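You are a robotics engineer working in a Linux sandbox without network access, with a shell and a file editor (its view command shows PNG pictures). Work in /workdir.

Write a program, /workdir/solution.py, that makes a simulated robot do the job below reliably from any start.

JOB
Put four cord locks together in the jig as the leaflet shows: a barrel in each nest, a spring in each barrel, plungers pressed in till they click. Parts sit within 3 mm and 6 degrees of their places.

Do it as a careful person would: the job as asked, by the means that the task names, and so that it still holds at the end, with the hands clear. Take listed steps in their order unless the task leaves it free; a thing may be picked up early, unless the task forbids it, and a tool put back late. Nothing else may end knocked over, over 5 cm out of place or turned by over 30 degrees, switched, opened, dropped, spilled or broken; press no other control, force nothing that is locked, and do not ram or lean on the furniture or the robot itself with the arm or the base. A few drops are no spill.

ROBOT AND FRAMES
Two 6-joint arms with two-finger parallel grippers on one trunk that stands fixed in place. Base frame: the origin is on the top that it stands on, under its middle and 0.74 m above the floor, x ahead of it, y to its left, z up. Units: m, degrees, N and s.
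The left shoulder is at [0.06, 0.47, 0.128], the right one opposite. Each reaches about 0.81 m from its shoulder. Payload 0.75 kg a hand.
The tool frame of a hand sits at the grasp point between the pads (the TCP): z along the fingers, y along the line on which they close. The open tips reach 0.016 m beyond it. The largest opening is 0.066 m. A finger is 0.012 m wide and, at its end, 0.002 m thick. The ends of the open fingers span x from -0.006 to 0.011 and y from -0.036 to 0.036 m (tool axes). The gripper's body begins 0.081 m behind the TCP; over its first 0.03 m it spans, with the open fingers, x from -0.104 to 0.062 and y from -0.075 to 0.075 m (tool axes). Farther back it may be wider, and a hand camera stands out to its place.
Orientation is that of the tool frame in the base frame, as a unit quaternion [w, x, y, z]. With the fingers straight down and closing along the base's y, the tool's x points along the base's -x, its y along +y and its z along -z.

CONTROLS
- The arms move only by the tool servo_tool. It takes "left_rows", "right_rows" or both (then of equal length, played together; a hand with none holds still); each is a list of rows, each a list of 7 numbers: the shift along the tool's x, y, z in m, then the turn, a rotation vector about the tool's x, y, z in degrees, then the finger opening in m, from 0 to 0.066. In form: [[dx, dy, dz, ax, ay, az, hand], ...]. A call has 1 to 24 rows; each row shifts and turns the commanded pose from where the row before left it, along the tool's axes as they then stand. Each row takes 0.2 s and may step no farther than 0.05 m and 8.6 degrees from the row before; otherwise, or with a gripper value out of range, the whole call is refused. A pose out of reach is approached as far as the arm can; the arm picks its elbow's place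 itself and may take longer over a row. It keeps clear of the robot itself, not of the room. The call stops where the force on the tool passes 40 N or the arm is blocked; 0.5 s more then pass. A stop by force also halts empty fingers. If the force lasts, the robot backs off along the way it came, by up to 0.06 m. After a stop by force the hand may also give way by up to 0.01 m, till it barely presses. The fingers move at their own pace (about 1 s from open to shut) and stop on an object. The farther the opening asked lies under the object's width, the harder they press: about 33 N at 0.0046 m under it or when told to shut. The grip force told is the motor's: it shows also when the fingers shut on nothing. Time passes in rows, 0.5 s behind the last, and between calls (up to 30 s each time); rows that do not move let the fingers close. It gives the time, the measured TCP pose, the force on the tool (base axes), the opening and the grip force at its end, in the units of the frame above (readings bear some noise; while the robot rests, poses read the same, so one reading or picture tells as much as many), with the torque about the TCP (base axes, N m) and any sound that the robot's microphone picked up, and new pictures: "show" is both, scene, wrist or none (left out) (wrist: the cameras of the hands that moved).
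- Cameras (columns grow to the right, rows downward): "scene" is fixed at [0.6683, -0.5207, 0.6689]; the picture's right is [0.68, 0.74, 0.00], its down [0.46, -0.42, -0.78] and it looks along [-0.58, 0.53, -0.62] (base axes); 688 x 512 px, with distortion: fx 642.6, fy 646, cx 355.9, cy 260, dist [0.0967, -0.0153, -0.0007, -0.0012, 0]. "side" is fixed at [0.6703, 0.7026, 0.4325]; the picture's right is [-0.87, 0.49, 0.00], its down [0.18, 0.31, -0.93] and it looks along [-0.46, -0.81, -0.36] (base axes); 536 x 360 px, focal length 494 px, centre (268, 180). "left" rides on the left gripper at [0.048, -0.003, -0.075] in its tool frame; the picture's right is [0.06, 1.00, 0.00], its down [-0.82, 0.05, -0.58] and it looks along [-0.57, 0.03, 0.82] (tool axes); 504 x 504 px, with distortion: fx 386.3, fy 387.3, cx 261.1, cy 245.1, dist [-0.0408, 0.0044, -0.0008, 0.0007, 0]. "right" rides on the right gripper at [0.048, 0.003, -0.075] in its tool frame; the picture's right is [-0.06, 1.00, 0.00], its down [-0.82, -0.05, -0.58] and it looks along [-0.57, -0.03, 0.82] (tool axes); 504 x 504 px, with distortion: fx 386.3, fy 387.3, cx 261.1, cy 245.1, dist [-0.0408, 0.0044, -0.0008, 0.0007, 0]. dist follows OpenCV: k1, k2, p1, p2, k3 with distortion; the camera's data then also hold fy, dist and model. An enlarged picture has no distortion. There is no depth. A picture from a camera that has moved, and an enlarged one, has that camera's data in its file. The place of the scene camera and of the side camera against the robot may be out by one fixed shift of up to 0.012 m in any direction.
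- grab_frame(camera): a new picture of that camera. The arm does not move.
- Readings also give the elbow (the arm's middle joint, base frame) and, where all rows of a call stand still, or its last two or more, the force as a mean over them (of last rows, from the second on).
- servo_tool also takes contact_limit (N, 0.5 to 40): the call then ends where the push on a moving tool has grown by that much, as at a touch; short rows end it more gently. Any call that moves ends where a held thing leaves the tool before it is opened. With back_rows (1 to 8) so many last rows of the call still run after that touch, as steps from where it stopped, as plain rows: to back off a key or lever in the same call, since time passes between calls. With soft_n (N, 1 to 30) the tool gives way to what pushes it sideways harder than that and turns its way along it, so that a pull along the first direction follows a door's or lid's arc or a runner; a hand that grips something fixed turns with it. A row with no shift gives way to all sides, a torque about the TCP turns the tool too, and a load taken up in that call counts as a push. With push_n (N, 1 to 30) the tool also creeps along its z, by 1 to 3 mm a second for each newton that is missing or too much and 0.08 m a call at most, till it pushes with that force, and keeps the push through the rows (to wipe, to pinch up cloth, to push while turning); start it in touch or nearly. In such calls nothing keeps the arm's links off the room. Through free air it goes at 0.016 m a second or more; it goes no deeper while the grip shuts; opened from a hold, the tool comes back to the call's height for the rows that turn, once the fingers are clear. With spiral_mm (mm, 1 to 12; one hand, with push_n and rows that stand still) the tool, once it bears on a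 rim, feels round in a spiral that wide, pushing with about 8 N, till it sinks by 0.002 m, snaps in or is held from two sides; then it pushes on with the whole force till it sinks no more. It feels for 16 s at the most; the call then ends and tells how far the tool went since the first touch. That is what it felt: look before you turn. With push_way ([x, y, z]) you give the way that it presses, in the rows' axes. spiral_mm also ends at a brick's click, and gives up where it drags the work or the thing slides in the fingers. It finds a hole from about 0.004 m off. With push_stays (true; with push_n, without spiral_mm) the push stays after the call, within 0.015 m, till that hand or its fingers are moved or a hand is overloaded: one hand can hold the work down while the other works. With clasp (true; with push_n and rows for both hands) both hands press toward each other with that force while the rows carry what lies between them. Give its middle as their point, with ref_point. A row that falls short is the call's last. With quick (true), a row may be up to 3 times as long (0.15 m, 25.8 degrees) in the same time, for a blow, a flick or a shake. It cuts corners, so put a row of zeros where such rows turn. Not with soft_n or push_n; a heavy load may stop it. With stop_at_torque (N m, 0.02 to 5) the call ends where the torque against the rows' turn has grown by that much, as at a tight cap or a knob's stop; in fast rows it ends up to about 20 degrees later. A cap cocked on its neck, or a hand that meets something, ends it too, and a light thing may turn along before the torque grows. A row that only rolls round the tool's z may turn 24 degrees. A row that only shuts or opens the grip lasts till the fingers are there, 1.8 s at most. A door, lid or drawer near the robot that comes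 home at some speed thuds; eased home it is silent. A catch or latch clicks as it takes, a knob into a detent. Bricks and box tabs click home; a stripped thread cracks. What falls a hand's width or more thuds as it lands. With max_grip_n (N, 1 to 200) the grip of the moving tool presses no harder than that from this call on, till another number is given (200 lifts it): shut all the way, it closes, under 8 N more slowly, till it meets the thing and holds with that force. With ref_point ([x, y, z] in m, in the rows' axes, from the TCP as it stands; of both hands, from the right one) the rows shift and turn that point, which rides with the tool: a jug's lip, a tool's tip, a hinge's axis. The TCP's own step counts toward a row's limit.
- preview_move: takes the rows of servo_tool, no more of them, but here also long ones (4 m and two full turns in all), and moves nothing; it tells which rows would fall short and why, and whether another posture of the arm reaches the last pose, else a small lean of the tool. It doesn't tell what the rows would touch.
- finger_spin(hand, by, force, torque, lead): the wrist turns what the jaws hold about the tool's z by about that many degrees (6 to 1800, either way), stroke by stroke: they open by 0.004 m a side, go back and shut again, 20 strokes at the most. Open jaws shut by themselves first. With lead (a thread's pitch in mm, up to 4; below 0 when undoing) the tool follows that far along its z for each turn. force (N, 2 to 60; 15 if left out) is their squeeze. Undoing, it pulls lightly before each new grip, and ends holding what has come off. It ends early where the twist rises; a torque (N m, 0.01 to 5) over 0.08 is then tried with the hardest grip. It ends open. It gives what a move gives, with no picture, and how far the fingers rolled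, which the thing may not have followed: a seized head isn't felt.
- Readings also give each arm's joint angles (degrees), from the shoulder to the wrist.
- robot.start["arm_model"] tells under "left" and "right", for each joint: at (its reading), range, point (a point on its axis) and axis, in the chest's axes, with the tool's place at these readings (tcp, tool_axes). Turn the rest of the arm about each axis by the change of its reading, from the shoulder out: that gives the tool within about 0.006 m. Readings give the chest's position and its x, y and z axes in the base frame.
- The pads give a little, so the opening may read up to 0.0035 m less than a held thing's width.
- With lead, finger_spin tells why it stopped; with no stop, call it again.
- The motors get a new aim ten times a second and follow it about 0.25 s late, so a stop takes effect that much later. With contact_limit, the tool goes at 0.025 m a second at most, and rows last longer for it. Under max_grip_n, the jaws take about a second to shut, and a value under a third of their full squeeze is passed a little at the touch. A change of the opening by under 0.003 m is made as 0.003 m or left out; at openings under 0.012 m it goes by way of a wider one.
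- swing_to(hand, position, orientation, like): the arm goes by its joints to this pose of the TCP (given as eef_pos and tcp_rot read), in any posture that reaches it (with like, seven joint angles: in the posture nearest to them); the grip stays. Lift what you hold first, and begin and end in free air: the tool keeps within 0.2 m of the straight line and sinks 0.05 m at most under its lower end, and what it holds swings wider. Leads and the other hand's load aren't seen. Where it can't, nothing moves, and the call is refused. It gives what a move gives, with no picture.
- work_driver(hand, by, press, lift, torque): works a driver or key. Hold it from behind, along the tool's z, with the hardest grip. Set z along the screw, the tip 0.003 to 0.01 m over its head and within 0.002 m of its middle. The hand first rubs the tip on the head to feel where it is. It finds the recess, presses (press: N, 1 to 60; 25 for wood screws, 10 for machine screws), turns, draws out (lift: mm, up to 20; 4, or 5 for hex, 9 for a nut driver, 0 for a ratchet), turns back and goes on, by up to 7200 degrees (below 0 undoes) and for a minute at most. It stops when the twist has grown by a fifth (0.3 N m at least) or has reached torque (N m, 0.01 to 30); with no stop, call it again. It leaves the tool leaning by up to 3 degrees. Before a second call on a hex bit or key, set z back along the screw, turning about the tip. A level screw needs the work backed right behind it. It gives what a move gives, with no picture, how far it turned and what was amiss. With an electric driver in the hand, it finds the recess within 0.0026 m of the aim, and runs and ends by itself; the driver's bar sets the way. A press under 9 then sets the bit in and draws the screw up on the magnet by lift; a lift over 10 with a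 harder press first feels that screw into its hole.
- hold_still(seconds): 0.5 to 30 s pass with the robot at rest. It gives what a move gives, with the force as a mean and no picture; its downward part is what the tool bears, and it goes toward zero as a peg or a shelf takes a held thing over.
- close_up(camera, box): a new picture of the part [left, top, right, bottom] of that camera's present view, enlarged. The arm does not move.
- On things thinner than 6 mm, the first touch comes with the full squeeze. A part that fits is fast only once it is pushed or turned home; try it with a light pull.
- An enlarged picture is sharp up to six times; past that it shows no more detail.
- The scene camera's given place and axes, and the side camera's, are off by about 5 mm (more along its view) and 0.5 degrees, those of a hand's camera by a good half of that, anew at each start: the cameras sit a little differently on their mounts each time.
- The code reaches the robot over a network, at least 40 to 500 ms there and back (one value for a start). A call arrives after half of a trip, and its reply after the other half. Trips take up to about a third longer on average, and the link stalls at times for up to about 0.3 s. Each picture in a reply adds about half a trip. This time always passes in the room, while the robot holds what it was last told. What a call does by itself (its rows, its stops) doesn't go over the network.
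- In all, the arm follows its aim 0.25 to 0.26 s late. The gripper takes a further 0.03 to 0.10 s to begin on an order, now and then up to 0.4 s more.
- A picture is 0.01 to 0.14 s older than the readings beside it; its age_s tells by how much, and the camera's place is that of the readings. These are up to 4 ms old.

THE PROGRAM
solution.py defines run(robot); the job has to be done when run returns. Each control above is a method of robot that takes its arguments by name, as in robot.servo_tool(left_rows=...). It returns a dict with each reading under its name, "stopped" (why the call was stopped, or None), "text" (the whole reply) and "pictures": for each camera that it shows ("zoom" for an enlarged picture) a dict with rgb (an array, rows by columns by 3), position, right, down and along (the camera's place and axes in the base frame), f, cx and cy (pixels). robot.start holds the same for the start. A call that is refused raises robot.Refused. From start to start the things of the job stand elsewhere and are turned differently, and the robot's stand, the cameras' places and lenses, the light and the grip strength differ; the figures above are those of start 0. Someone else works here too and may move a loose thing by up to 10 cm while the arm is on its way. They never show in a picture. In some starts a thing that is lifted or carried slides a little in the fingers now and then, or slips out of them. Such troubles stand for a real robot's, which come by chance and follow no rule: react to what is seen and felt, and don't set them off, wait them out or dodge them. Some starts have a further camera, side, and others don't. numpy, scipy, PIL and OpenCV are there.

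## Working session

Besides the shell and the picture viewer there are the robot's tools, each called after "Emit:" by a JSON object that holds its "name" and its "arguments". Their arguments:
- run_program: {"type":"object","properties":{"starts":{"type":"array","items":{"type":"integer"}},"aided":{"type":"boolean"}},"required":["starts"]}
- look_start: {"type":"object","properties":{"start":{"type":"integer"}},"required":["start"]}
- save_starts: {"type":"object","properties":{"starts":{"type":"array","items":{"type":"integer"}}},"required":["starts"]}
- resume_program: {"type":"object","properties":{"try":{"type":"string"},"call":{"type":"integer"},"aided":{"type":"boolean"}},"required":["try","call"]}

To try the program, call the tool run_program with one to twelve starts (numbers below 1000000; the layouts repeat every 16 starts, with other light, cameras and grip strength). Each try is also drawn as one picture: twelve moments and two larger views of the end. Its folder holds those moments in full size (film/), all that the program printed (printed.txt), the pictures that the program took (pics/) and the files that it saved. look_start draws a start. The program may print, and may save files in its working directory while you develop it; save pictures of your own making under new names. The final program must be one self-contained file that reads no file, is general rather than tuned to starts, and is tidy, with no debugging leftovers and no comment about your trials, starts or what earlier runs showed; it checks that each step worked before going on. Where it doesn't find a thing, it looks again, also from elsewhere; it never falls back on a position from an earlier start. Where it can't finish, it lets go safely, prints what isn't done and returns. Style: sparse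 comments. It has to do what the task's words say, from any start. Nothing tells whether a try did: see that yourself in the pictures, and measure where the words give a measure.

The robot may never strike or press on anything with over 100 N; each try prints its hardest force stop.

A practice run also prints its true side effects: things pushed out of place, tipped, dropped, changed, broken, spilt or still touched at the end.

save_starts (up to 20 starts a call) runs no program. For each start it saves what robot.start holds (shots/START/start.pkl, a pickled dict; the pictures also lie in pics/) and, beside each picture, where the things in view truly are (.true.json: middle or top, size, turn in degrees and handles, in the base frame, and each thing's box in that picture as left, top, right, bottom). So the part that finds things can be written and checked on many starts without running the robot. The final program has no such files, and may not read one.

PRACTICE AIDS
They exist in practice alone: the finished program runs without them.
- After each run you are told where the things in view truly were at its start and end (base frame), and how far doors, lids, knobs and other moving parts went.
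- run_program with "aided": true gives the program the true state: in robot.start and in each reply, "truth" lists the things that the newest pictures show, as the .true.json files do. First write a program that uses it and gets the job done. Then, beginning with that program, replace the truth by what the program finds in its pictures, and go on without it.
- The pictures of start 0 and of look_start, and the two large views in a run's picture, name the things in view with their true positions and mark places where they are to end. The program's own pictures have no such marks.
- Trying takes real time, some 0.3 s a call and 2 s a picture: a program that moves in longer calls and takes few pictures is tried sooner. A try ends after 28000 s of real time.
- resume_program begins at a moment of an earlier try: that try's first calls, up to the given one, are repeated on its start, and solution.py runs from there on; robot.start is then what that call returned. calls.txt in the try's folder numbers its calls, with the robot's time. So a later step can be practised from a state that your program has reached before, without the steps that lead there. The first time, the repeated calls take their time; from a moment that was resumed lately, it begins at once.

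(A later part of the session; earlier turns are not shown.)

```bash
cd /workdir && ls && wc -l src/*.py && cat src/a_geom.py src/b_shape.py
```

```text
__pycache__
an1.py
an2.py
build.sh
devlib.py
dv.py
errmodel.py
errs.py
fitfing.py
fitjig.py
fitparts.py
geo0.py
lags.py
lib.py
mkdata.py
mont.py
pics
py
rec.py
rp.py
runs
shots
solution.py
src
start0
tmp
tri.py
tri2.py
   85 src/a_geom.py
  106 src/b_shape.py
  171 src/c_view.py
   43 src/d_kin.py
  184 src/e_arm.py
  102 src/f_room.py
  155 src/h_job.py
  846 total
"""Assembles four cord locks in the jig: barrels, then springs, then plungers.

The arms' readings are only roughly right, so every grasp and every insertion is steered by
the hand camera: shape models are fitted to the edges in its picture, which gives the part and
its target in one frame.
"""
import functools
import itertools

import cv2
import numpy as np
from scipy import ndimage
from scipy.spatial.transform import Rotation

MM = 0.001
DEG = np.pi / 180
UP = np.array([0.0, 0.0, 1.0])
DOWN = np.diag([-1.0, 1.0, -1.0])
WIDE = 0.066


# ---------------------------------------------------------------- poses

def pose(position=(0, 0, 0), rotation=None):
    T = np.eye(4)
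    T[:3, 3] = position
    if rotation is not None:
        T[:3, :3] = rotation
    return T


def turn(vector):
    return Rotation.from_rotvec(vector).as_matrix()


def rotvec(R):
    return Rotation.from_matrix(R[:3, :3]).as_rotvec()


def upright(x, y, z=0.0, yaw=0.0):
    return pose((x, y, z), turn(UP * yaw))


def inv(T):
    return pose(-T[:3, :3].T @ T[:3, 3], T[:3, :3].T)


def apply(T, points):
    return np.asarray(points) @ T[:3, :3].T + T[:3, 3]


def twist(T):
    return np.r_[T[:3, 3], rotvec(T)]


def untwist(v):
    return pose(v[:3], turn(v[3:]))


def shifted(T, shift):
    return pose(T[:3, 3] + shift, T[:3, :3])


def between(A, B, share):
    return pose(A[:3, 3] + share * (B[:3, 3] - A[:3, 3]), A[:3, :3] @ turn(share * rotvec(inv(A) @ B)))


def yaw_of(T):
    return np.arctan2(T[1, 0] - T[0, 1], T[0, 0] + T[1, 1])


def lean_of(T):
    return np.arccos(np.clip(T[2, 2], -1, 1))


def spread_of(shift, angle):
    return np.r_[np.broadcast_to(shift, 3) * MM, np.broadcast_to(angle, 3) * DEG]


def norm(v):
    return np.linalg.norm(v, axis=-1)


def unit(v):
    return v / np.maximum(norm(v), 1e-12)[..., None]


# ---------------------------------------------------------------- shapes

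class Shape:
    """A skin over rounded rectangles (half x, half y, corner radius, z; mm), listed from the outside in."""

    def __init__(self, rings, steps=3, creases=()):
        rings = np.array(rings, float) * MM
        quarter = np.repeat(np.arange(4), steps + 1)
        angle = (quarter + np.tile(np.linspace(0, 1, steps + 1), 4)) * np.pi / 2
        side = np.array([(1, 1), (-1, 1), (-1, -1), (1, -1)])[quarter]
        grid = np.array([np.c_[side * (hx - r + 1e-6, hy - r + 1e-6) + r * np.c_[np.cos(angle), np.sin(angle)],
                               np.full(len(angle), z)] for hx, hy, r, z in rings])
        ahead = np.roll(grid, -1, axis=1)
        quads = np.stack([grid[:-1], ahead[:-1], ahead[1:], grid[1:]], axis=2)
        normals = unit(np.cross(quads[:, :, 2] - quads[:, :, 0], quads[:, :, 3] - quads[:, :, 1]))
        closed = np.concatenate([np.broadcast_to(-UP, normals[:1].shape), normals,
                                 np.broadcast_to(UP, normals[:1].shape)])
        crease = np.zeros(grid.shape[:2], bool)
        crease[list(creases)] = True
        self.vertices = grid.reshape(-1, 3)
        self.quads, self.normals = quads.reshape(-1, 4, 3), normals.reshape(-1, 3)
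        self.start = np.concatenate([grid, grid[:-1]]).reshape(-1, 3)
        self.end = np.concatenate([ahead, grid[1:]]).reshape(-1, 3)
        self.faces = np.stack([np.concatenate([closed[:-1], np.roll(normals, 1, axis=1)]).reshape(-1, 3),
                               np.concatenate([closed[1:], normals]).reshape(-1, 3)], axis=1)
        self.crease = np.r_[crease.ravel(), np.zeros(len(self.normals), bool)]
        hx, hy, _, z = rings[-1]
        self.quads = np.concatenate([self.quads, [[(hx, hy, z), (-hx, hy, z), (-hx, -hy, z), (hx, -hy, z)]]])
        self.normals = np.concatenate([self.normals, [UP]])
        self.middle = (self.vertices.min(0) + self.vertices.max(0)) / 2

    def edges(self, eye):
        """Indices of the outlines and creases that face the eye."""
        facing = np.einsum('nkj,nj->nk', self.faces, eye - self.start) > 0
        outline = facing[:, 0] != facing[:, 1]
        return np.flatnonzero(outline | (self.crease & facing.all(1)))

    def hides(self, points, eye):
        front = np.einsum('nj,nj->n', self.normals, eye - self.quads[:, 0]) > 0
        quads, normals = self.quads[front], self.normals[front]
        rays = unit(eye - points)
        reach = (np.einsum('nj,nj->n', normals, quads[:, 0]) - points @ normals.T) / (rays @ normals.T + 1e-12)
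        hit = reach > 0.3 * MM
        for k in range(4):
            inward = np.cross(normals, quads[:, (k + 1) % 4] - quads[:, k])
            hit &= points @ inward.T + reach * (rays @ inward.T) >= np.einsum('nj,nj->n', inward, quads[:, k])
        return hit.any(1)


class Wire:
    """Bare lines that are always in sight."""

    def __init__(self, lines):
        self.start, self.end, self.vertices = lines[:, 0], lines[:, 1], lines.reshape(-1, 3)

    def edges(self, eye):
        return np.arange(len(self.start))

    def hides(self, points, eye):
        return np.zeros(len(points), bool)


def finger_lines(opening):
    """Outer ridge, tip and inner ridge of each finger in the tool's frame."""
    lines = np.array([[(8.5, 2.5, 15.5), (14.7, 14.3, -14)], [(8.5, 0, 15.5), (-1.2, 0, 15.5)],
                      [(-1.2, 0, 15.5), (-15.2, 3.8, -24)]]) * MM + (0, opening / 2, 0)
    return np.r_[lines, lines * (1, -1, 1)]


def hand_points(opening):
    """Points on the hand in the tool's frame, each with the room it needs."""
    half = opening / 2 / MM
    finger = [(x, half + y, z, room) for z, xs, ys, room in
              ((15.5, (-1, 8.5), (0, 2.5), 1), (0, (-7, 12), (1.5, 9), 3), (-14, (-12, 15), (3, 14.5), 4),
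               (-40, (-21, 20), (5, 25), 7), (-66, (-30, 27), (5, 40), 9)) for x in xs for y in ys]
    rail = [(x, y, z, 10) for x in (-35, 0, 35) for y in (25, max(55, half + 42)) for z in (-81, -120)]
    bracket = [(x, y, z, 10) for x, z in ((-70, -81), (-104, -88), (-104, -120), (-80, -150), (62, -72), (62, -100))
               for y in (0, 24)]
    wrist = [(x, y, z, 10) for x, y in ((-38, 0), (-27, 27), (0, 38), (27, 27), (38, 0)) for z in (-160, -205)]
    points = np.array(finger + rail + bracket + wrist) * MM
    return np.r_[points, points * (1, -1, 1, 1)]


class Kind:
    """A sort of part: its shape, its half sizes and height, and how high up the fingers take it (mm)."""

    def __init__(self, name, shape, half, height, hold):
        self.name, self.shape, self.group = name, shape, [(shape, np.eye(4))]
        self.half, self.height, self.hold = np.array(half) * MM, height * MM, hold * MM
        self.round = half[0] == half[1]


BARREL = Kind('barrel', Shape([(11.4, 9.9, 2.8, 0), (12, 10.5, 3.4, 0.6), (12, 10.5, 3.4, 31.4), (11.4, 9.9, 2.8, 32),
                               (9.85, 8.25, 2.5, 32), (8.75, 7.15, 1.4, 30.9), (8.75, 7.15, 1.4, 14)],
                              creases=(2, 5)), (12, 10.5), 32, 22)
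SPRING = Kind('spring', Shape([(5.8, 5.8, 5.8, 0.3), (6.3, 6.3, 6.3, 0.8), (6.3, 6.3, 6.3, 15.2),
                               (5.8, 5.8, 5.8, 15.7), (5.3, 5.3, 5.3, 15.2), (5.3, 5.3, 5.3, 0.8)], steps=5),
              (6.3, 6.3), 16, 12)
PLUNGER = Kind('plunger', Shape([(7.8, 6.1, 1.4, 0), (8.4, 6.7, 2, 0.6), (8.4, 6.7, 2, 20), (10.5, 9, 3, 20),
                                 (10.5, 9, 3, 26.5), (9, 7.5, 1.5, 28)], creases=(4,)), (10.5, 9), 28, 24)
NEST = Shape([(17.5, 16, 2.5, 0), (17.5, 16, 2.5, 11.6), (13.85, 12.35, 1, 11.6), (12.35, 10.85, 0.2, 10.1),
              (12.35, 10.85, 0.2, 0)], creases=(1, 3))
PITCH, PLATE, NEST_DEPTH = 56 * MM, 10 * MM, 11.6 * MM
NESTS = [upright((k - 1.5) * PITCH, 0) for k in range(4)]
```

```bash
cd /workdir && cat src/c_view.py src/d_kin.py
```

```text
# ---------------------------------------------------------------- pictures

class View:
    """One picture with its lens and the camera's pose."""
    BORDER = 60

    def __init__(self, picture):
        self.rgb = np.asarray(picture['rgb'], np.uint8)
        self.pose = pose(picture['position'], Rotation.from_matrix(
            np.array([picture['right'], picture['down'], picture['along']]).T).as_matrix())
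        self.f = np.array([picture['f'], picture.get('fy', picture['f'])], float)
        self.centre = np.array([picture['cx'], picture['cy']], float) - 0.5
        self.dist = np.array(picture.get('dist', np.zeros(5)), float)
        self.size = np.array(self.rgb.shape[1::-1])
        self.tone = cv2.GaussianBlur(np.log(self.rgb.astype(np.float32) + 20), (0, 0), 0.6)
        self.blind = np.zeros(self.rgb.shape[:2], np.uint8)

    def ridges(self):
        """For eight directions, where the picture has an edge across that direction."""
        dx, dy = (cv2.Sobel(self.tone, cv2.CV_32F, *order, scale=1.4 / 8) for order in ((1, 0), (0, 1)))
        maps = []
        for angle in np.arange(8) * np.pi / 8:
            slope = (dx * np.float32(np.cos(angle)) + dy * np.float32(np.sin(angle))) ** 2
            slope = slope[..., 0] + slope[..., 1] + slope[..., 2]
            clear = slope / (slope + 0.08 ** 2) * (self.blind == 0)
            maps.append(np.pad(cv2.GaussianBlur(clear, (0, 0), 1.2) - cv2.GaussianBlur(clear, (0, 0), 5), self.BORDER))
        return maps

    def project(self, points):
        """Pixels of points given in the camera's frame."""
        x, y = np.clip(points[:, :2] / np.maximum(points[:, 2:], 1e-4), -1.6, 1.6).T
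        k1, k2, p1, p2, k3 = self.dist
        r2 = x * x + y * y
        gain = 1 + r2 * (k1 + r2 * (k2 + r2 * k3))
        return np.c_[x * gain + 2 * p1 * x * y + p2 * (r2 + 2 * x * x),
                     y * gain + 2 * p2 * x * y + p1 * (r2 + 2 * y * y)] * self.f + self.centre

    def rays(self, pixels):
        matrix = np.array([[self.f[0], 0, self.centre[0]], [0, self.f[1], self.centre[1]], [0, 0, 1]])
        flat = cv2.undistortPoints(np.array(pixels, float).reshape(-1, 1, 2), matrix, self.dist)[:, 0]
        return np.c_[flat, np.ones(len(flat))]

    def on_plane(self, pixels, height):
        rays = self.rays(pixels) @ self.pose[:3, :3].T
        return self.pose[:3, 3] + rays * (height - self.pose[2, 3]) / np.minimum(rays[:, 2:], -0.05)

    def mask_fingers(self, tool, opening):
        self.blind[:] = 0
        for outer, tip, inner in self.project(apply(tool, finger_lines(opening).reshape(-1, 3))).reshape(2, 3, 2, 2):
            ends = [line[0] + 1000 * unit(line[1] - line[0]) for line in (inner, outer)]
            cv2.fillPoly(self.blind, [np.array([outer[0], *tip, *ends], np.int32)], 1)
        self.blind = cv2.dilate(self.blind, np.ones((7, 7), np.uint8))
        self.__dict__.pop('ridges', None)

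    def sees(self, pixels, margin=3):
        inside = ((pixels >= margin) & (pixels <= self.size - 1 - margin)).all(1)
        col, row = np.clip(np.round(pixels).astype(int), 0, self.size - 1).T
        return inside & (self.blind[row, col] == 0)


def sample(image, pixels):
    pixels = pixels.astype(np.float32)
    return cv2.remap(image, pixels[..., 0], pixels[..., 1], cv2.INTER_LINEAR, borderMode=cv2.BORDER_REPLICATE)


class Outline:
    """Points on the visible edges of a rigid group [(shape, place in the group)] standing at T in the camera."""

    def __init__(self, view, group, T, others=(), spacing=4.0):
        points, along, edge = [], [], []
        for number, (shape, place) in enumerate(group):
            ids = shape.edges(inv(T @ place)[:3, 3])
            start, end = apply(place, shape.start[ids]), apply(place, shape.end[ids])
            length = norm(view.project(apply(T, end)) - view.project(apply(T, start)))
            count = np.minimum(np.round(length / spacing + 0.2), 60).astype(int)
            which = np.repeat(np.arange(len(ids)), count)
            share = (np.arange(len(which)) - np.repeat(np.cumsum(count) - count, count) + 0.5) / count[which]
            points.append(start[which] + share[:, None] * (end - start)[which])
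            along.append(unit(end - start)[which])
            edge.append(ids[which] + 10000 * number)
        points, along, edge = np.concatenate(points), np.concatenate(along), np.concatenate(edge)
        seen = apply(T, points)
        keep = view.sees(view.project(seen)) & (seen[:, 2] > 0.02)
        for shape, at in [(shape, T @ place) for shape, place in group] + list(others):
            pixels, cover = view.project(seen), view.project(apply(at, shape.vertices))
            near = keep & ((pixels >= cover.min(0) - 1) & (pixels <= cover.max(0) + 1)).all(1)
            if near.any():
                keep[near] = ~shape.hides(apply(inv(at), seen[near]), inv(at)[:3, 3])
        self.view, self.points, self.along, self.edge = view, points[keep], along[keep], edge[keep]

    def pixels(self, T):
        return self.view.project(apply(T, self.points))

    def normals(self, T):
        step = unit(self.view.project(apply(T, self.points + self.along * 1e-4)) - self.pixels(T))
        return np.c_[step[:, 1], -step[:, 0]]

    def slopes(self, T, offsets):
        """Contrast across each point at the given offsets, averaged with its neighbours on the same edge."""
        pixels, normals = self.pixels(T), self.normals(T)
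        spots = pixels[:, None] + offsets[None, :, None] * normals[:, None]
        slope = sample(self.view.tone, spots + 0.7 * normals[:, None]) - \
            sample(self.view.tone, spots - 0.7 * normals[:, None])
        total, count = slope.copy(), np.ones(len(slope))
        for k in (-2, -1, 1, 2):
            same = np.roll(self.edge, k) == self.edge
            total[same] += np.roll(slope, k, axis=0)[same]
            count += same
        return norm(total) / count[:, None]

    def jacobian(self, T):
        pixels, normals = self.pixels(T), self.normals(T)
        return np.stack([np.einsum('nj,nj->n', self.pixels(T @ untwist(step)) - pixels, normals)
                         for step in np.eye(6) * 1e-5], axis=1) / 1e-5

    def misses(self, T, reach):
        """For each point the offset to the likeliest edge in the picture, and how clear that edge is."""
        offsets = np.arange(-reach - 1, reach + 1.01, 0.5)
        slope = self.slopes(T, offsets)
        inner = slope[:, 1:-1]
        peak = (inner >= slope[:, :-2]) & (inner > slope[:, 2:])
        worth = peak * inner / (inner + 0.15) * np.exp(-0.5 * (offsets[1:-1] / (0.6 * reach)) ** 2)
        best = worth.argmax(1) + 1
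        low, mid, high = (slope[np.arange(len(slope)), best + k] for k in (-1, 0, 1))
        miss = offsets[best] + 0.25 * np.clip((high - low) / np.maximum(2 * mid - low - high, 1e-6), -2, 2)
        return miss, (worth.max(1) > 0) * mid ** 2 / (mid ** 2 + 0.06 ** 2)


class Fit:
    """Moves a group from T until its edges lie on the picture's. `spread` tells how far T may be off."""

    def __init__(self, view, group, T, spread, others=(), reaches=(8, 6, 4, 3, 2, 2), prior=None):
        prior = T if prior is None else prior
        stiffness = np.diag(np.asarray(spread, float) ** -2)
        self.T, self.support, self.count, self.cov = T, 0.0, 0, np.linalg.inv(stiffness)
        for reach in reaches:
            outline = Outline(view, group, T, others)
            if len(outline.points) < 12:
                return
            miss, clear = outline.misses(T, reach)
            J, off, step = outline.jacobian(T), twist(inv(prior) @ T), np.zeros(6)
            for width in np.linspace(0.6, 0.25, 5) * reach:
                weight = clear / (1 + ((miss - J @ step) / width) ** 2) ** 2 / (0.6 * reach) ** 2
                normal = J.T @ (J * weight[:, None]) + stiffness
                step = np.linalg.solve(normal, J.T @ (weight * miss) - stiffness @ off)
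            T = T @ untwist(step)
        self.T, self.count, self.cov = T, len(miss), np.linalg.inv(normal)
        self.support = float(np.mean(clear * np.exp(-0.5 * ((miss - J @ step) / 0.7) ** 2)))


def search(view, group, seeds, spread, others=(), radius=20, keep=3, prior=None):
    """Slides each seed's outline over the picture, fits from the best few places and returns the best fit."""
    found, width = [], 2 * radius + 1
    for T in seeds:
        outline = Outline(view, group, T, others)
        if len(outline.points) < 12:
            continue
        normals = outline.normals(T)
        ways = np.round(np.arctan2(normals[:, 1], normals[:, 0]) / (np.pi / 8)).astype(int) % 8
        corners = np.round(outline.pixels(T)).astype(int) + View.BORDER - radius
        score = sum(view.ridges[way][row:row + width, col:col + width] for way, (col, row) in zip(ways, corners))
        depth = apply(T, outline.points)[:, 2].mean()
        for row, col in np.argwhere((score == ndimage.maximum_filter(score, 7)) & (score >= 0.6 * score.max())):
            shift = np.r_[(np.array([col, row]) - radius) / view.f * depth, 0]
            found.append((score[row, col] / (len(ways) + 10), shifted(T, shift), T if prior is None else prior))
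    found.sort(key=lambda entry: -entry[0])
    fits = [Fit(view, group, start, spread, others, prior=centre) for _, start, centre in found[:keep]]
    return max(fits, key=lambda fit: fit.support, default=None)


# ---------------------------------------------------------------- kinematics

def about(axis, angle):
    c, s, zero = np.cos(angle), np.sin(angle), np.zeros_like(angle, float)
    rows = [[c, zero, s], [zero, zero + 1, zero], [-s, zero, c]] if axis == 'y' else \
        [[c, -s, zero], [s, c, zero], [zero, zero, zero + 1]]
    return np.moveaxis(np.array(rows), (0, 1), (-2, -1))


class Chain:
    """Joints: heading, upper arm's lean, elbow, forearm roll, wrist pitch, wrist roll."""

    def __init__(self, model, chest):
        points = np.array(model['point'], float)
        self.shoulder = points[1] + chest
        self.upper, self.fore = norm(points[3] - points[1]), norm(points[5] - points[3])
        self.hand = norm(np.array(model['tcp']) - points[5])

    def forward(self, q):
        """The tool's pose for one set of joints or for many."""
        q = np.asarray(q).T
        R = about('z', q[0]) @ about('y', q[1])
        elbow = self.shoulder + R[..., 2] * self.upper
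        R = R @ about('y', q[2])
        wrist = elbow + R[..., 2] * self.fore
        R = R @ about('z', q[3]) @ about('y', q[4]) @ about('z', q[5])
        T = np.zeros(R.shape[:-2] + (4, 4))
        T[..., :3, :3], T[..., :3, 3], T[..., 3, 3] = R, wrist + R[..., 2] * self.hand, 1
        return T

    def inverse(self, T):
        """Joints for one pose or for many; one that is out of reach gives a stretched elbow."""
        x, y, z = (T[..., :3, 3] - T[..., :3, 2] * self.hand - self.shoulder).T
        out = np.hypot(x, y)
        bend = np.arccos(np.clip((out ** 2 + z ** 2 - self.upper ** 2 - self.fore ** 2)
                                 / (2 * self.upper * self.fore), -1, 1))
        lean = np.arctan2(out, z) - np.arctan2(self.fore * np.sin(bend), self.upper + self.fore * np.cos(bend))
        heading = np.arctan2(y, x)
        R = np.swapaxes(about('z', heading) @ about('y', lean + bend), -1, -2) @ T[..., :3, :3]
        return np.array([heading, lean, bend, np.arctan2(R[..., 1, 2], R[..., 0, 2]),
                         np.arccos(np.clip(R[..., 2, 2], -1, 1)), np.arctan2(R[..., 2, 1], -R[..., 2, 0])]).T
```

```bash
cd /workdir && cat src/e_arm.py src/f_room.py
```

```text
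# ---------------------------------------------------------------- arms

class Trouble(Exception):
    """A step did not go as planned."""


class Calibration:
    """Kalman filter for what parts each arm's readings from the truth, and for the jig's place."""
    ARM = np.r_[np.full(6, 2 * DEG), 3 * DEG, 3 * DEG, DEG, DEG, spread_of(1.5, 0.3)]

    def __init__(self):
        self.state = np.zeros(2 * len(self.ARM) + 3)
        self.cov = np.diag(np.r_[self.ARM, self.ARM, 0.3, 0.3, 1] ** 2)

    def jig(self, state=None):
        x, y, yaw = (self.state if state is None else state)[-3:]
        return upright(x, y, PLATE, yaw)

    def guesses(self, count):
        return np.random.default_rng(0).multivariate_normal(self.state, self.cov, count)

    def update(self, residual, noise):
        state = self.state
        for _ in range(3):
            miss = residual(state)
            J = np.array([residual(state + step) - miss for step in np.eye(len(state)) * 1e-6]).T / 1e-6
            miss = miss + J @ (self.state - state)
            weight = np.linalg.inv(J @ self.cov @ J.T + noise)
            gain = self.cov @ J.T @ weight
            state = self.state - gain @ miss
        if miss @ weight @ miss > 40:
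            return False
        cov = self.cov - gain @ J @ self.cov
        self.state, self.cov = state, (cov + cov.T) / 2
        return True


class Friction:
    """How far each joint's command has to lead the joint, by posture and by the way it moves; learnt on the go."""
    SCALE = np.array([0.15, 0.6, 0.4, 0.1, 0.25, 0.2])[:, None, None] * DEG

    def __init__(self):
        self.weights = np.array([(0, 0, 0.2, 0), (-1, -1.6, 1.1, 0.45), (-0.2, 0, 0.5, 0), (0, 0, 0.1, 0),
                                 (0, 0, 0.35, 0), (0, 0, 0.25, 0)]) * DEG
        self.cov = np.eye(4) * self.SCALE ** 2

    @staticmethod
    def terms(q, way):
        out = np.full(6, np.sin(q[1]) - 0.5)
        return np.c_[np.ones(6), out, way, way * out]

    def lead(self, q, way):
        return (self.weights * self.terms(q, way)).sum(1)

    def learn(self, q, way, lead):
        for joint in np.flatnonzero(way):
            terms, scale = self.terms(q, way)[joint], self.SCALE[joint, 0, 0]
            cov = self.cov[joint] + np.diag([1, 0, 1, 0]) * (0.06 * scale) ** 2
            gain = cov @ terms / (terms @ cov @ terms + (0.12 * scale) ** 2)
            self.weights[joint] += gain * (lead[joint] - self.weights[joint] @ terms)
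            self.cov[joint] = cov - np.outer(gain, terms @ cov)


class Arm:
    """One arm. Poses and joints given to it are true ones; it turns them into what the motors should read."""
    STILL = np.array([0.03, 0.03, 0.04, 0.1, 0.08, 0.15]) * DEG
    PACE = np.array([4, 4, 5, 7, 7, 7.5]) * DEG

    def __init__(self, robot, name, calibration):
        self.robot, self.name, self.calibration = robot, name, calibration
        self.side = 1 if name == 'left' else -1
        self.terms = slice(0, 16) if name == 'left' else slice(16, 32)
        self.chain = Chain(robot.start['arm_model'][name], np.array(robot.start['chest position']))
        self.friction = Friction()
        self.note(robot.start)
        self.command = self.chain.forward(self.read)
        self.mount = inv(self.command) @ View(robot.start['pictures'][name]).pose
        self.mount_known = False
        self.grip = WIDE
        self.load = None

    def note(self, reply):
        w, x, y, z = reply[self.name + '_tcp_rot']
        self.read = self.chain.inverse(pose(reply[self.name + '_eef_pos'], Rotation.from_quat([x, y, z, w]).as_matrix()))
        self.opening, self.force = reply[self.name + '_opening'], np.array(reply[self.name + '_ft_force'])
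        self.reply = reply

    def bend(self, q, state=None):
        terms = (self.calibration.state if state is None else state)[self.terms]
        fore = self.chain.fore * np.sin(q[1] + q[2])
        loads = (0, self.chain.upper * np.sin(q[1]) + fore - 0.4, fore - 0.29, np.sin(q[3]) * np.sin(q[4]),
                 np.sin(q[1] + q[2] + q[4]), 0)
        return terms[:6] + np.r_[0, terms[6:10], 0] * loads

    @property
    def q(self):
        return self.read + self.bend(self.read)

    def tool(self, state=None):
        terms = (self.calibration.state if state is None else state)[self.terms]
        return self.chain.forward(self.read + self.bend(self.read, state)) @ untwist(terms[10:])

    def joints(self, T):
        return self.chain.inverse(T @ inv(untwist(self.calibration.state[self.terms][10:])))

    def reading(self, q):
        return q - self.bend(q - self.bend(q - self.bend(q)))

    def swing(self, q):
        """Goes to a nearby pose by an absolute order, after which the commanded pose is known again."""
        read = self.reading(q)
        self.command = self.chain.forward(read + self.friction.lead(read, np.zeros(6)))
        self.note(self.robot.swing_to(hand=self.name, position=self.command[:3, 3].tolist(), orientation=np.roll(
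            Rotation.from_matrix(self.command[:3, :3]).as_quat(), 1).tolist(), like=self.reply[self.name + '_joint angles']))

    def drive(self, aims, **options):
        rows = []
        for goal in self.chain.forward(aims):
            start, step = self.command, twist(inv(self.command) @ goal)
            count = int(max(norm(step[:3]) / 0.047, norm(step[3:]) / (8.3 * DEG))) + 1
            for k in range(count):
                after = between(start, goal, (k + 1) / count)
                step, self.command = twist(inv(self.command) @ after), after
                rows.append([*step[:3].tolist(), *(step[3:] / DEG).tolist(), float(self.grip)])
        for first in range(0, len(rows), 24):
            self.note(self.robot.servo_tool(**{self.name + '_rows': rows[first:first + 24]}, **options))
            if self.reply['stopped']:
                self.command = self.chain.forward(self.read)
                raise Trouble(self.reply['stopped'])

    def follow(self, path, free=True):
        """Runs through joint positions, leading each joint by its friction, and then takes the lead off."""
        anchor, way, aims = self.read, np.zeros(6), []
        for read in map(self.reading, path):
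            moving = np.abs(read - anchor) > self.STILL
            way, anchor = np.where(moving, np.sign(read - anchor), way), np.where(moving, read, anchor)
            if not aims:
                aims.append(self.read + self.friction.lead(self.read, way))
            aims.append(read + self.friction.lead(read, way))
        self.drive(aims + [aims[-1]] * 2 + [read + self.friction.lead(read, np.zeros(6))])
        if free and np.abs(read - self.read).max() < 3 * DEG:
            self.friction.learn(read, way, aims[-1] - self.read)

    def travel(self, corners):
        corners = np.array([self.q, *corners])
        marks = np.r_[0, np.cumsum(np.abs(np.diff(corners, axis=0) / self.PACE).max(1) + 1e-6)]
        steps = np.r_[0.3, 0.7, np.ones(max(int(marks[-1]) - 1, 0)), 0.7, 0.3]
        at = np.cumsum(steps) / steps.sum() * marks[-1]
        self.follow(np.array([np.interp(at, marks, joint) for joint in corners.T]).T)

    def line(self, T, step=8 * MM, free=True):
        start = self.tool()
        gap = twist(inv(start) @ T)
        count = int(max(norm(gap[:3]), norm(gap[3:]) * 0.1) / step) + 1
        self.follow([self.joints(between(start, T, (k + 1) / count)) for k in range(count)], free)

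    def settle(self, T, within=0.5 * MM, step=8 * MM):
        for _ in range(5):
            gap = twist(inv(T) @ self.tool())
            if norm(gap[:3] + np.cross(gap[3:], 0.025 * UP)) < within and norm(gap[3:]) < 0.5 * DEG:
                break
            self.line(T, step)

    def set_fingers(self, opening):
        self.grip = opening
        self.drive([self.chain.inverse(self.command)] * 2)

    def look(self):
        view = View(self.robot.grab_frame(camera=self.name)['pictures'][self.name])
        if not self.mount_known:
            self.find_fingers(view)
        view.pose = self.tool() @ self.mount
        view.mask_fingers(inv(self.mount), self.opening)
        return view

    def find_fingers(self, view):
        """The fingertips in the picture tell how the camera sits on the hand."""
        group, given = [(Wire(finger_lines(self.opening)), np.eye(4))], inv(self.mount)
        seeds = [shifted(given, given[:3, 3] * farther) for farther in np.linspace(-0.14, 0.14, 15)]
        fit = search(view, group, seeds, spread_of(3, 0.3), radius=35, prior=given)
        if fit and fit.support > 0.75:
            self.mount, self.mount_known = inv(fit.T), True


# ---------------------------------------------------------------- free space

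def table_mask(view):
    """The pixels that show the bare green top."""
    red, green, blue = np.moveaxis(cv2.GaussianBlur(view.tone, (0, 0), 1.2), 2, 0)
    tint = green - (red + blue) / 2
    likely = (tint > 0.08) & (green > red - 0.03) & (green > blue) & (view.blind == 0)
    return likely & (tint > 0.5 * np.median(tint[likely])) if likely.mean() > 0.02 else likely & False


class Room:
    """What the hands keep clear of. Where no bare top has been seen, something tall may stand."""
    CELL, TALL, STEEP = 6 * MM, 0.275, 2.6
    LOW, HIGH = np.array([-170, -30, 12, -80, 12, -168]) * DEG, np.array([170, 76, 160, 80, 121, 168]) * DEG
    TRUNK = [(0, 0, 0.048, 0.045), (0, 0, 0.04, 0.1), (0.06, 0.47, 0.1, 0.025), (0.06, -0.47, 0.1, 0.025),
             (0.06, 0.47, 0.06, 0.17), (0.06, -0.47, 0.06, 0.17)]
    MAST = np.array([0, 0, 0.097]), unit(np.array([-0.162, 0, 0.476])), 0.02

    def __init__(self):
        self.cells = np.stack(np.meshgrid(np.arange(-0.3, 0.65, self.CELL), np.arange(-0.6, 0.6, self.CELL), 0,
                                          indexing='ij'), axis=-1)[:, :, 0]
        self.bare = np.zeros(self.cells.shape[:2], bool)
        self.looks = np.zeros(self.bare.shape)
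        self.inside = np.ones(self.bare.shape)

    def shown(self, view, camera, cells):
        """The cells' pixels from a camera pose, and how well (0 to 1) each is seen."""
        points = apply(inv(camera), cells)
        pixels = view.project(points)
        sharp = np.clip((0.6 - norm(points)) / 0.25, 0, 1) * (camera[2, 3] > 0.5 * norm(points))
        return pixels, sharp * (view.sees(pixels, 8) & (points[:, 2] > 0))

    def add(self, view, sure=True):
        pixels, sharp = self.shown(view, view.pose, self.cells.reshape(-1, 3))
        pixels, sharp = pixels.reshape(*self.bare.shape, 2), sharp.reshape(self.bare.shape)
        self.looks += sharp
        if sure:
            self.mark(ndimage.binary_opening((sample(table_mask(view).astype(np.float32), pixels) > 0.9) & (sharp > 0)))

    def clear(self, T, radius):
        self.mark(norm(self.cells[..., :2] - T[:2, 3]) < radius)

    def mark(self, bare):
        self.bare |= bare
        if self.bare.any():
            self.inside = self.CELL * (ndimage.distance_transform_edt(~self.bare)
                                       - ndimage.distance_transform_edt(self.bare))

    def clearance(self, arm, qs, points, posts):
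        """Per set of joints, the room to spare (m) for the given points of the hand and for the joints.
        Posts are upright cylinders: x, y, radius, height."""
        qs = np.asarray(qs)
        T = arm.chain.forward(qs)
        at = np.einsum('nij,pj->npi', T[:, :3, :3], points[:, :3]) + T[:, None, :3, 3]
        z = at[..., 2]
        index = np.moveaxis(at[..., :2] - self.cells[0, 0, :2], -1, 0) / self.CELL
        inside = ndimage.map_coordinates(self.inside, index, order=1, mode='nearest')
        gap = np.minimum(z, np.maximum((z - self.STEEP * inside) / np.hypot(1, self.STEEP), z - self.TALL))
        for x, y, radius, height in self.TRUNK + list(posts):
            gap = np.minimum(gap, np.maximum(np.hypot(at[..., 0] - x, at[..., 1] - y) - radius, z - height))
        foot, axis, radius = self.MAST
        gap = np.minimum(gap, norm(np.cross(at - foot, axis)) - radius)
        read = qs - arm.bend(arm.q)
        limits = 0.02 + 0.3 * np.minimum(read - self.LOW, self.HIGH - read).min(1)
        # An upper arm that leans back sweeps the space behind the shoulder, which no camera shows.
        back, heading = np.maximum(11 * DEG - qs[:, 1], 0), -arm.side * qs[:, 0]
        behind = (0.32 * np.sin(back) + 0.02) * np.sin(heading) + 0.03 * np.abs(np.cos(heading))
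        return np.minimum.reduce([(gap - points[:, 3]).min(1), np.where(limits < 0.02, limits - 0.02, 1),
                                  2 * (0.095 - behind)])

    def route(self, arm, goal, points, posts):
        """Corners of a clear path in joint space from where the arm is."""
        start, random = arm.q, np.random.default_rng(0)
        ends = self.clearance(arm, [start, goal], points, posts)

        def cost(corners):
            legs = [np.linspace(a, b, int(np.abs((b - a) / arm.PACE).max() * 2.5) + 2)
                    for a, b in zip([start, *corners], corners)]
            qs = np.concatenate(legs)
            tips = arm.chain.forward(qs)[:, :3, 3]
            wanted = np.minimum.reduce([np.full(len(qs), 12 * MM), ends[0] + 0.15 * norm(tips - tips[0]),
                                        ends[1] + 0.15 * norm(tips - tips[-1])])
            short = (wanted - self.clearance(arm, qs, points, posts)).max()
            return len(qs) / 100 + max(short, 0) / MM, short

        best = [goal]
        score, short = cost(best)
        for attempt in range(400):
            if short < 0.5 * MM and (attempt == 0 or attempt > 40):
                break
            corners = best[:-1] if attempt % 2 and len(best) > 1 else \
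                [start + share * (goal - start) for share in np.sort(random.uniform(0, 1, 2))]
            stray = random.normal(size=(2, 6)) * (10, 10, 12, 3, 10, 25) * DEG * random.choice((0.2, 0.5, 1, 2))
            corners = [*(corners + stray), goal]
            trial = cost(corners)
            if trial[0] < score:
                best, (score, short) = corners, trial
        if short > 8 * MM:
            raise Trouble('no clear way for the %s arm' % arm.name)
        return best
```

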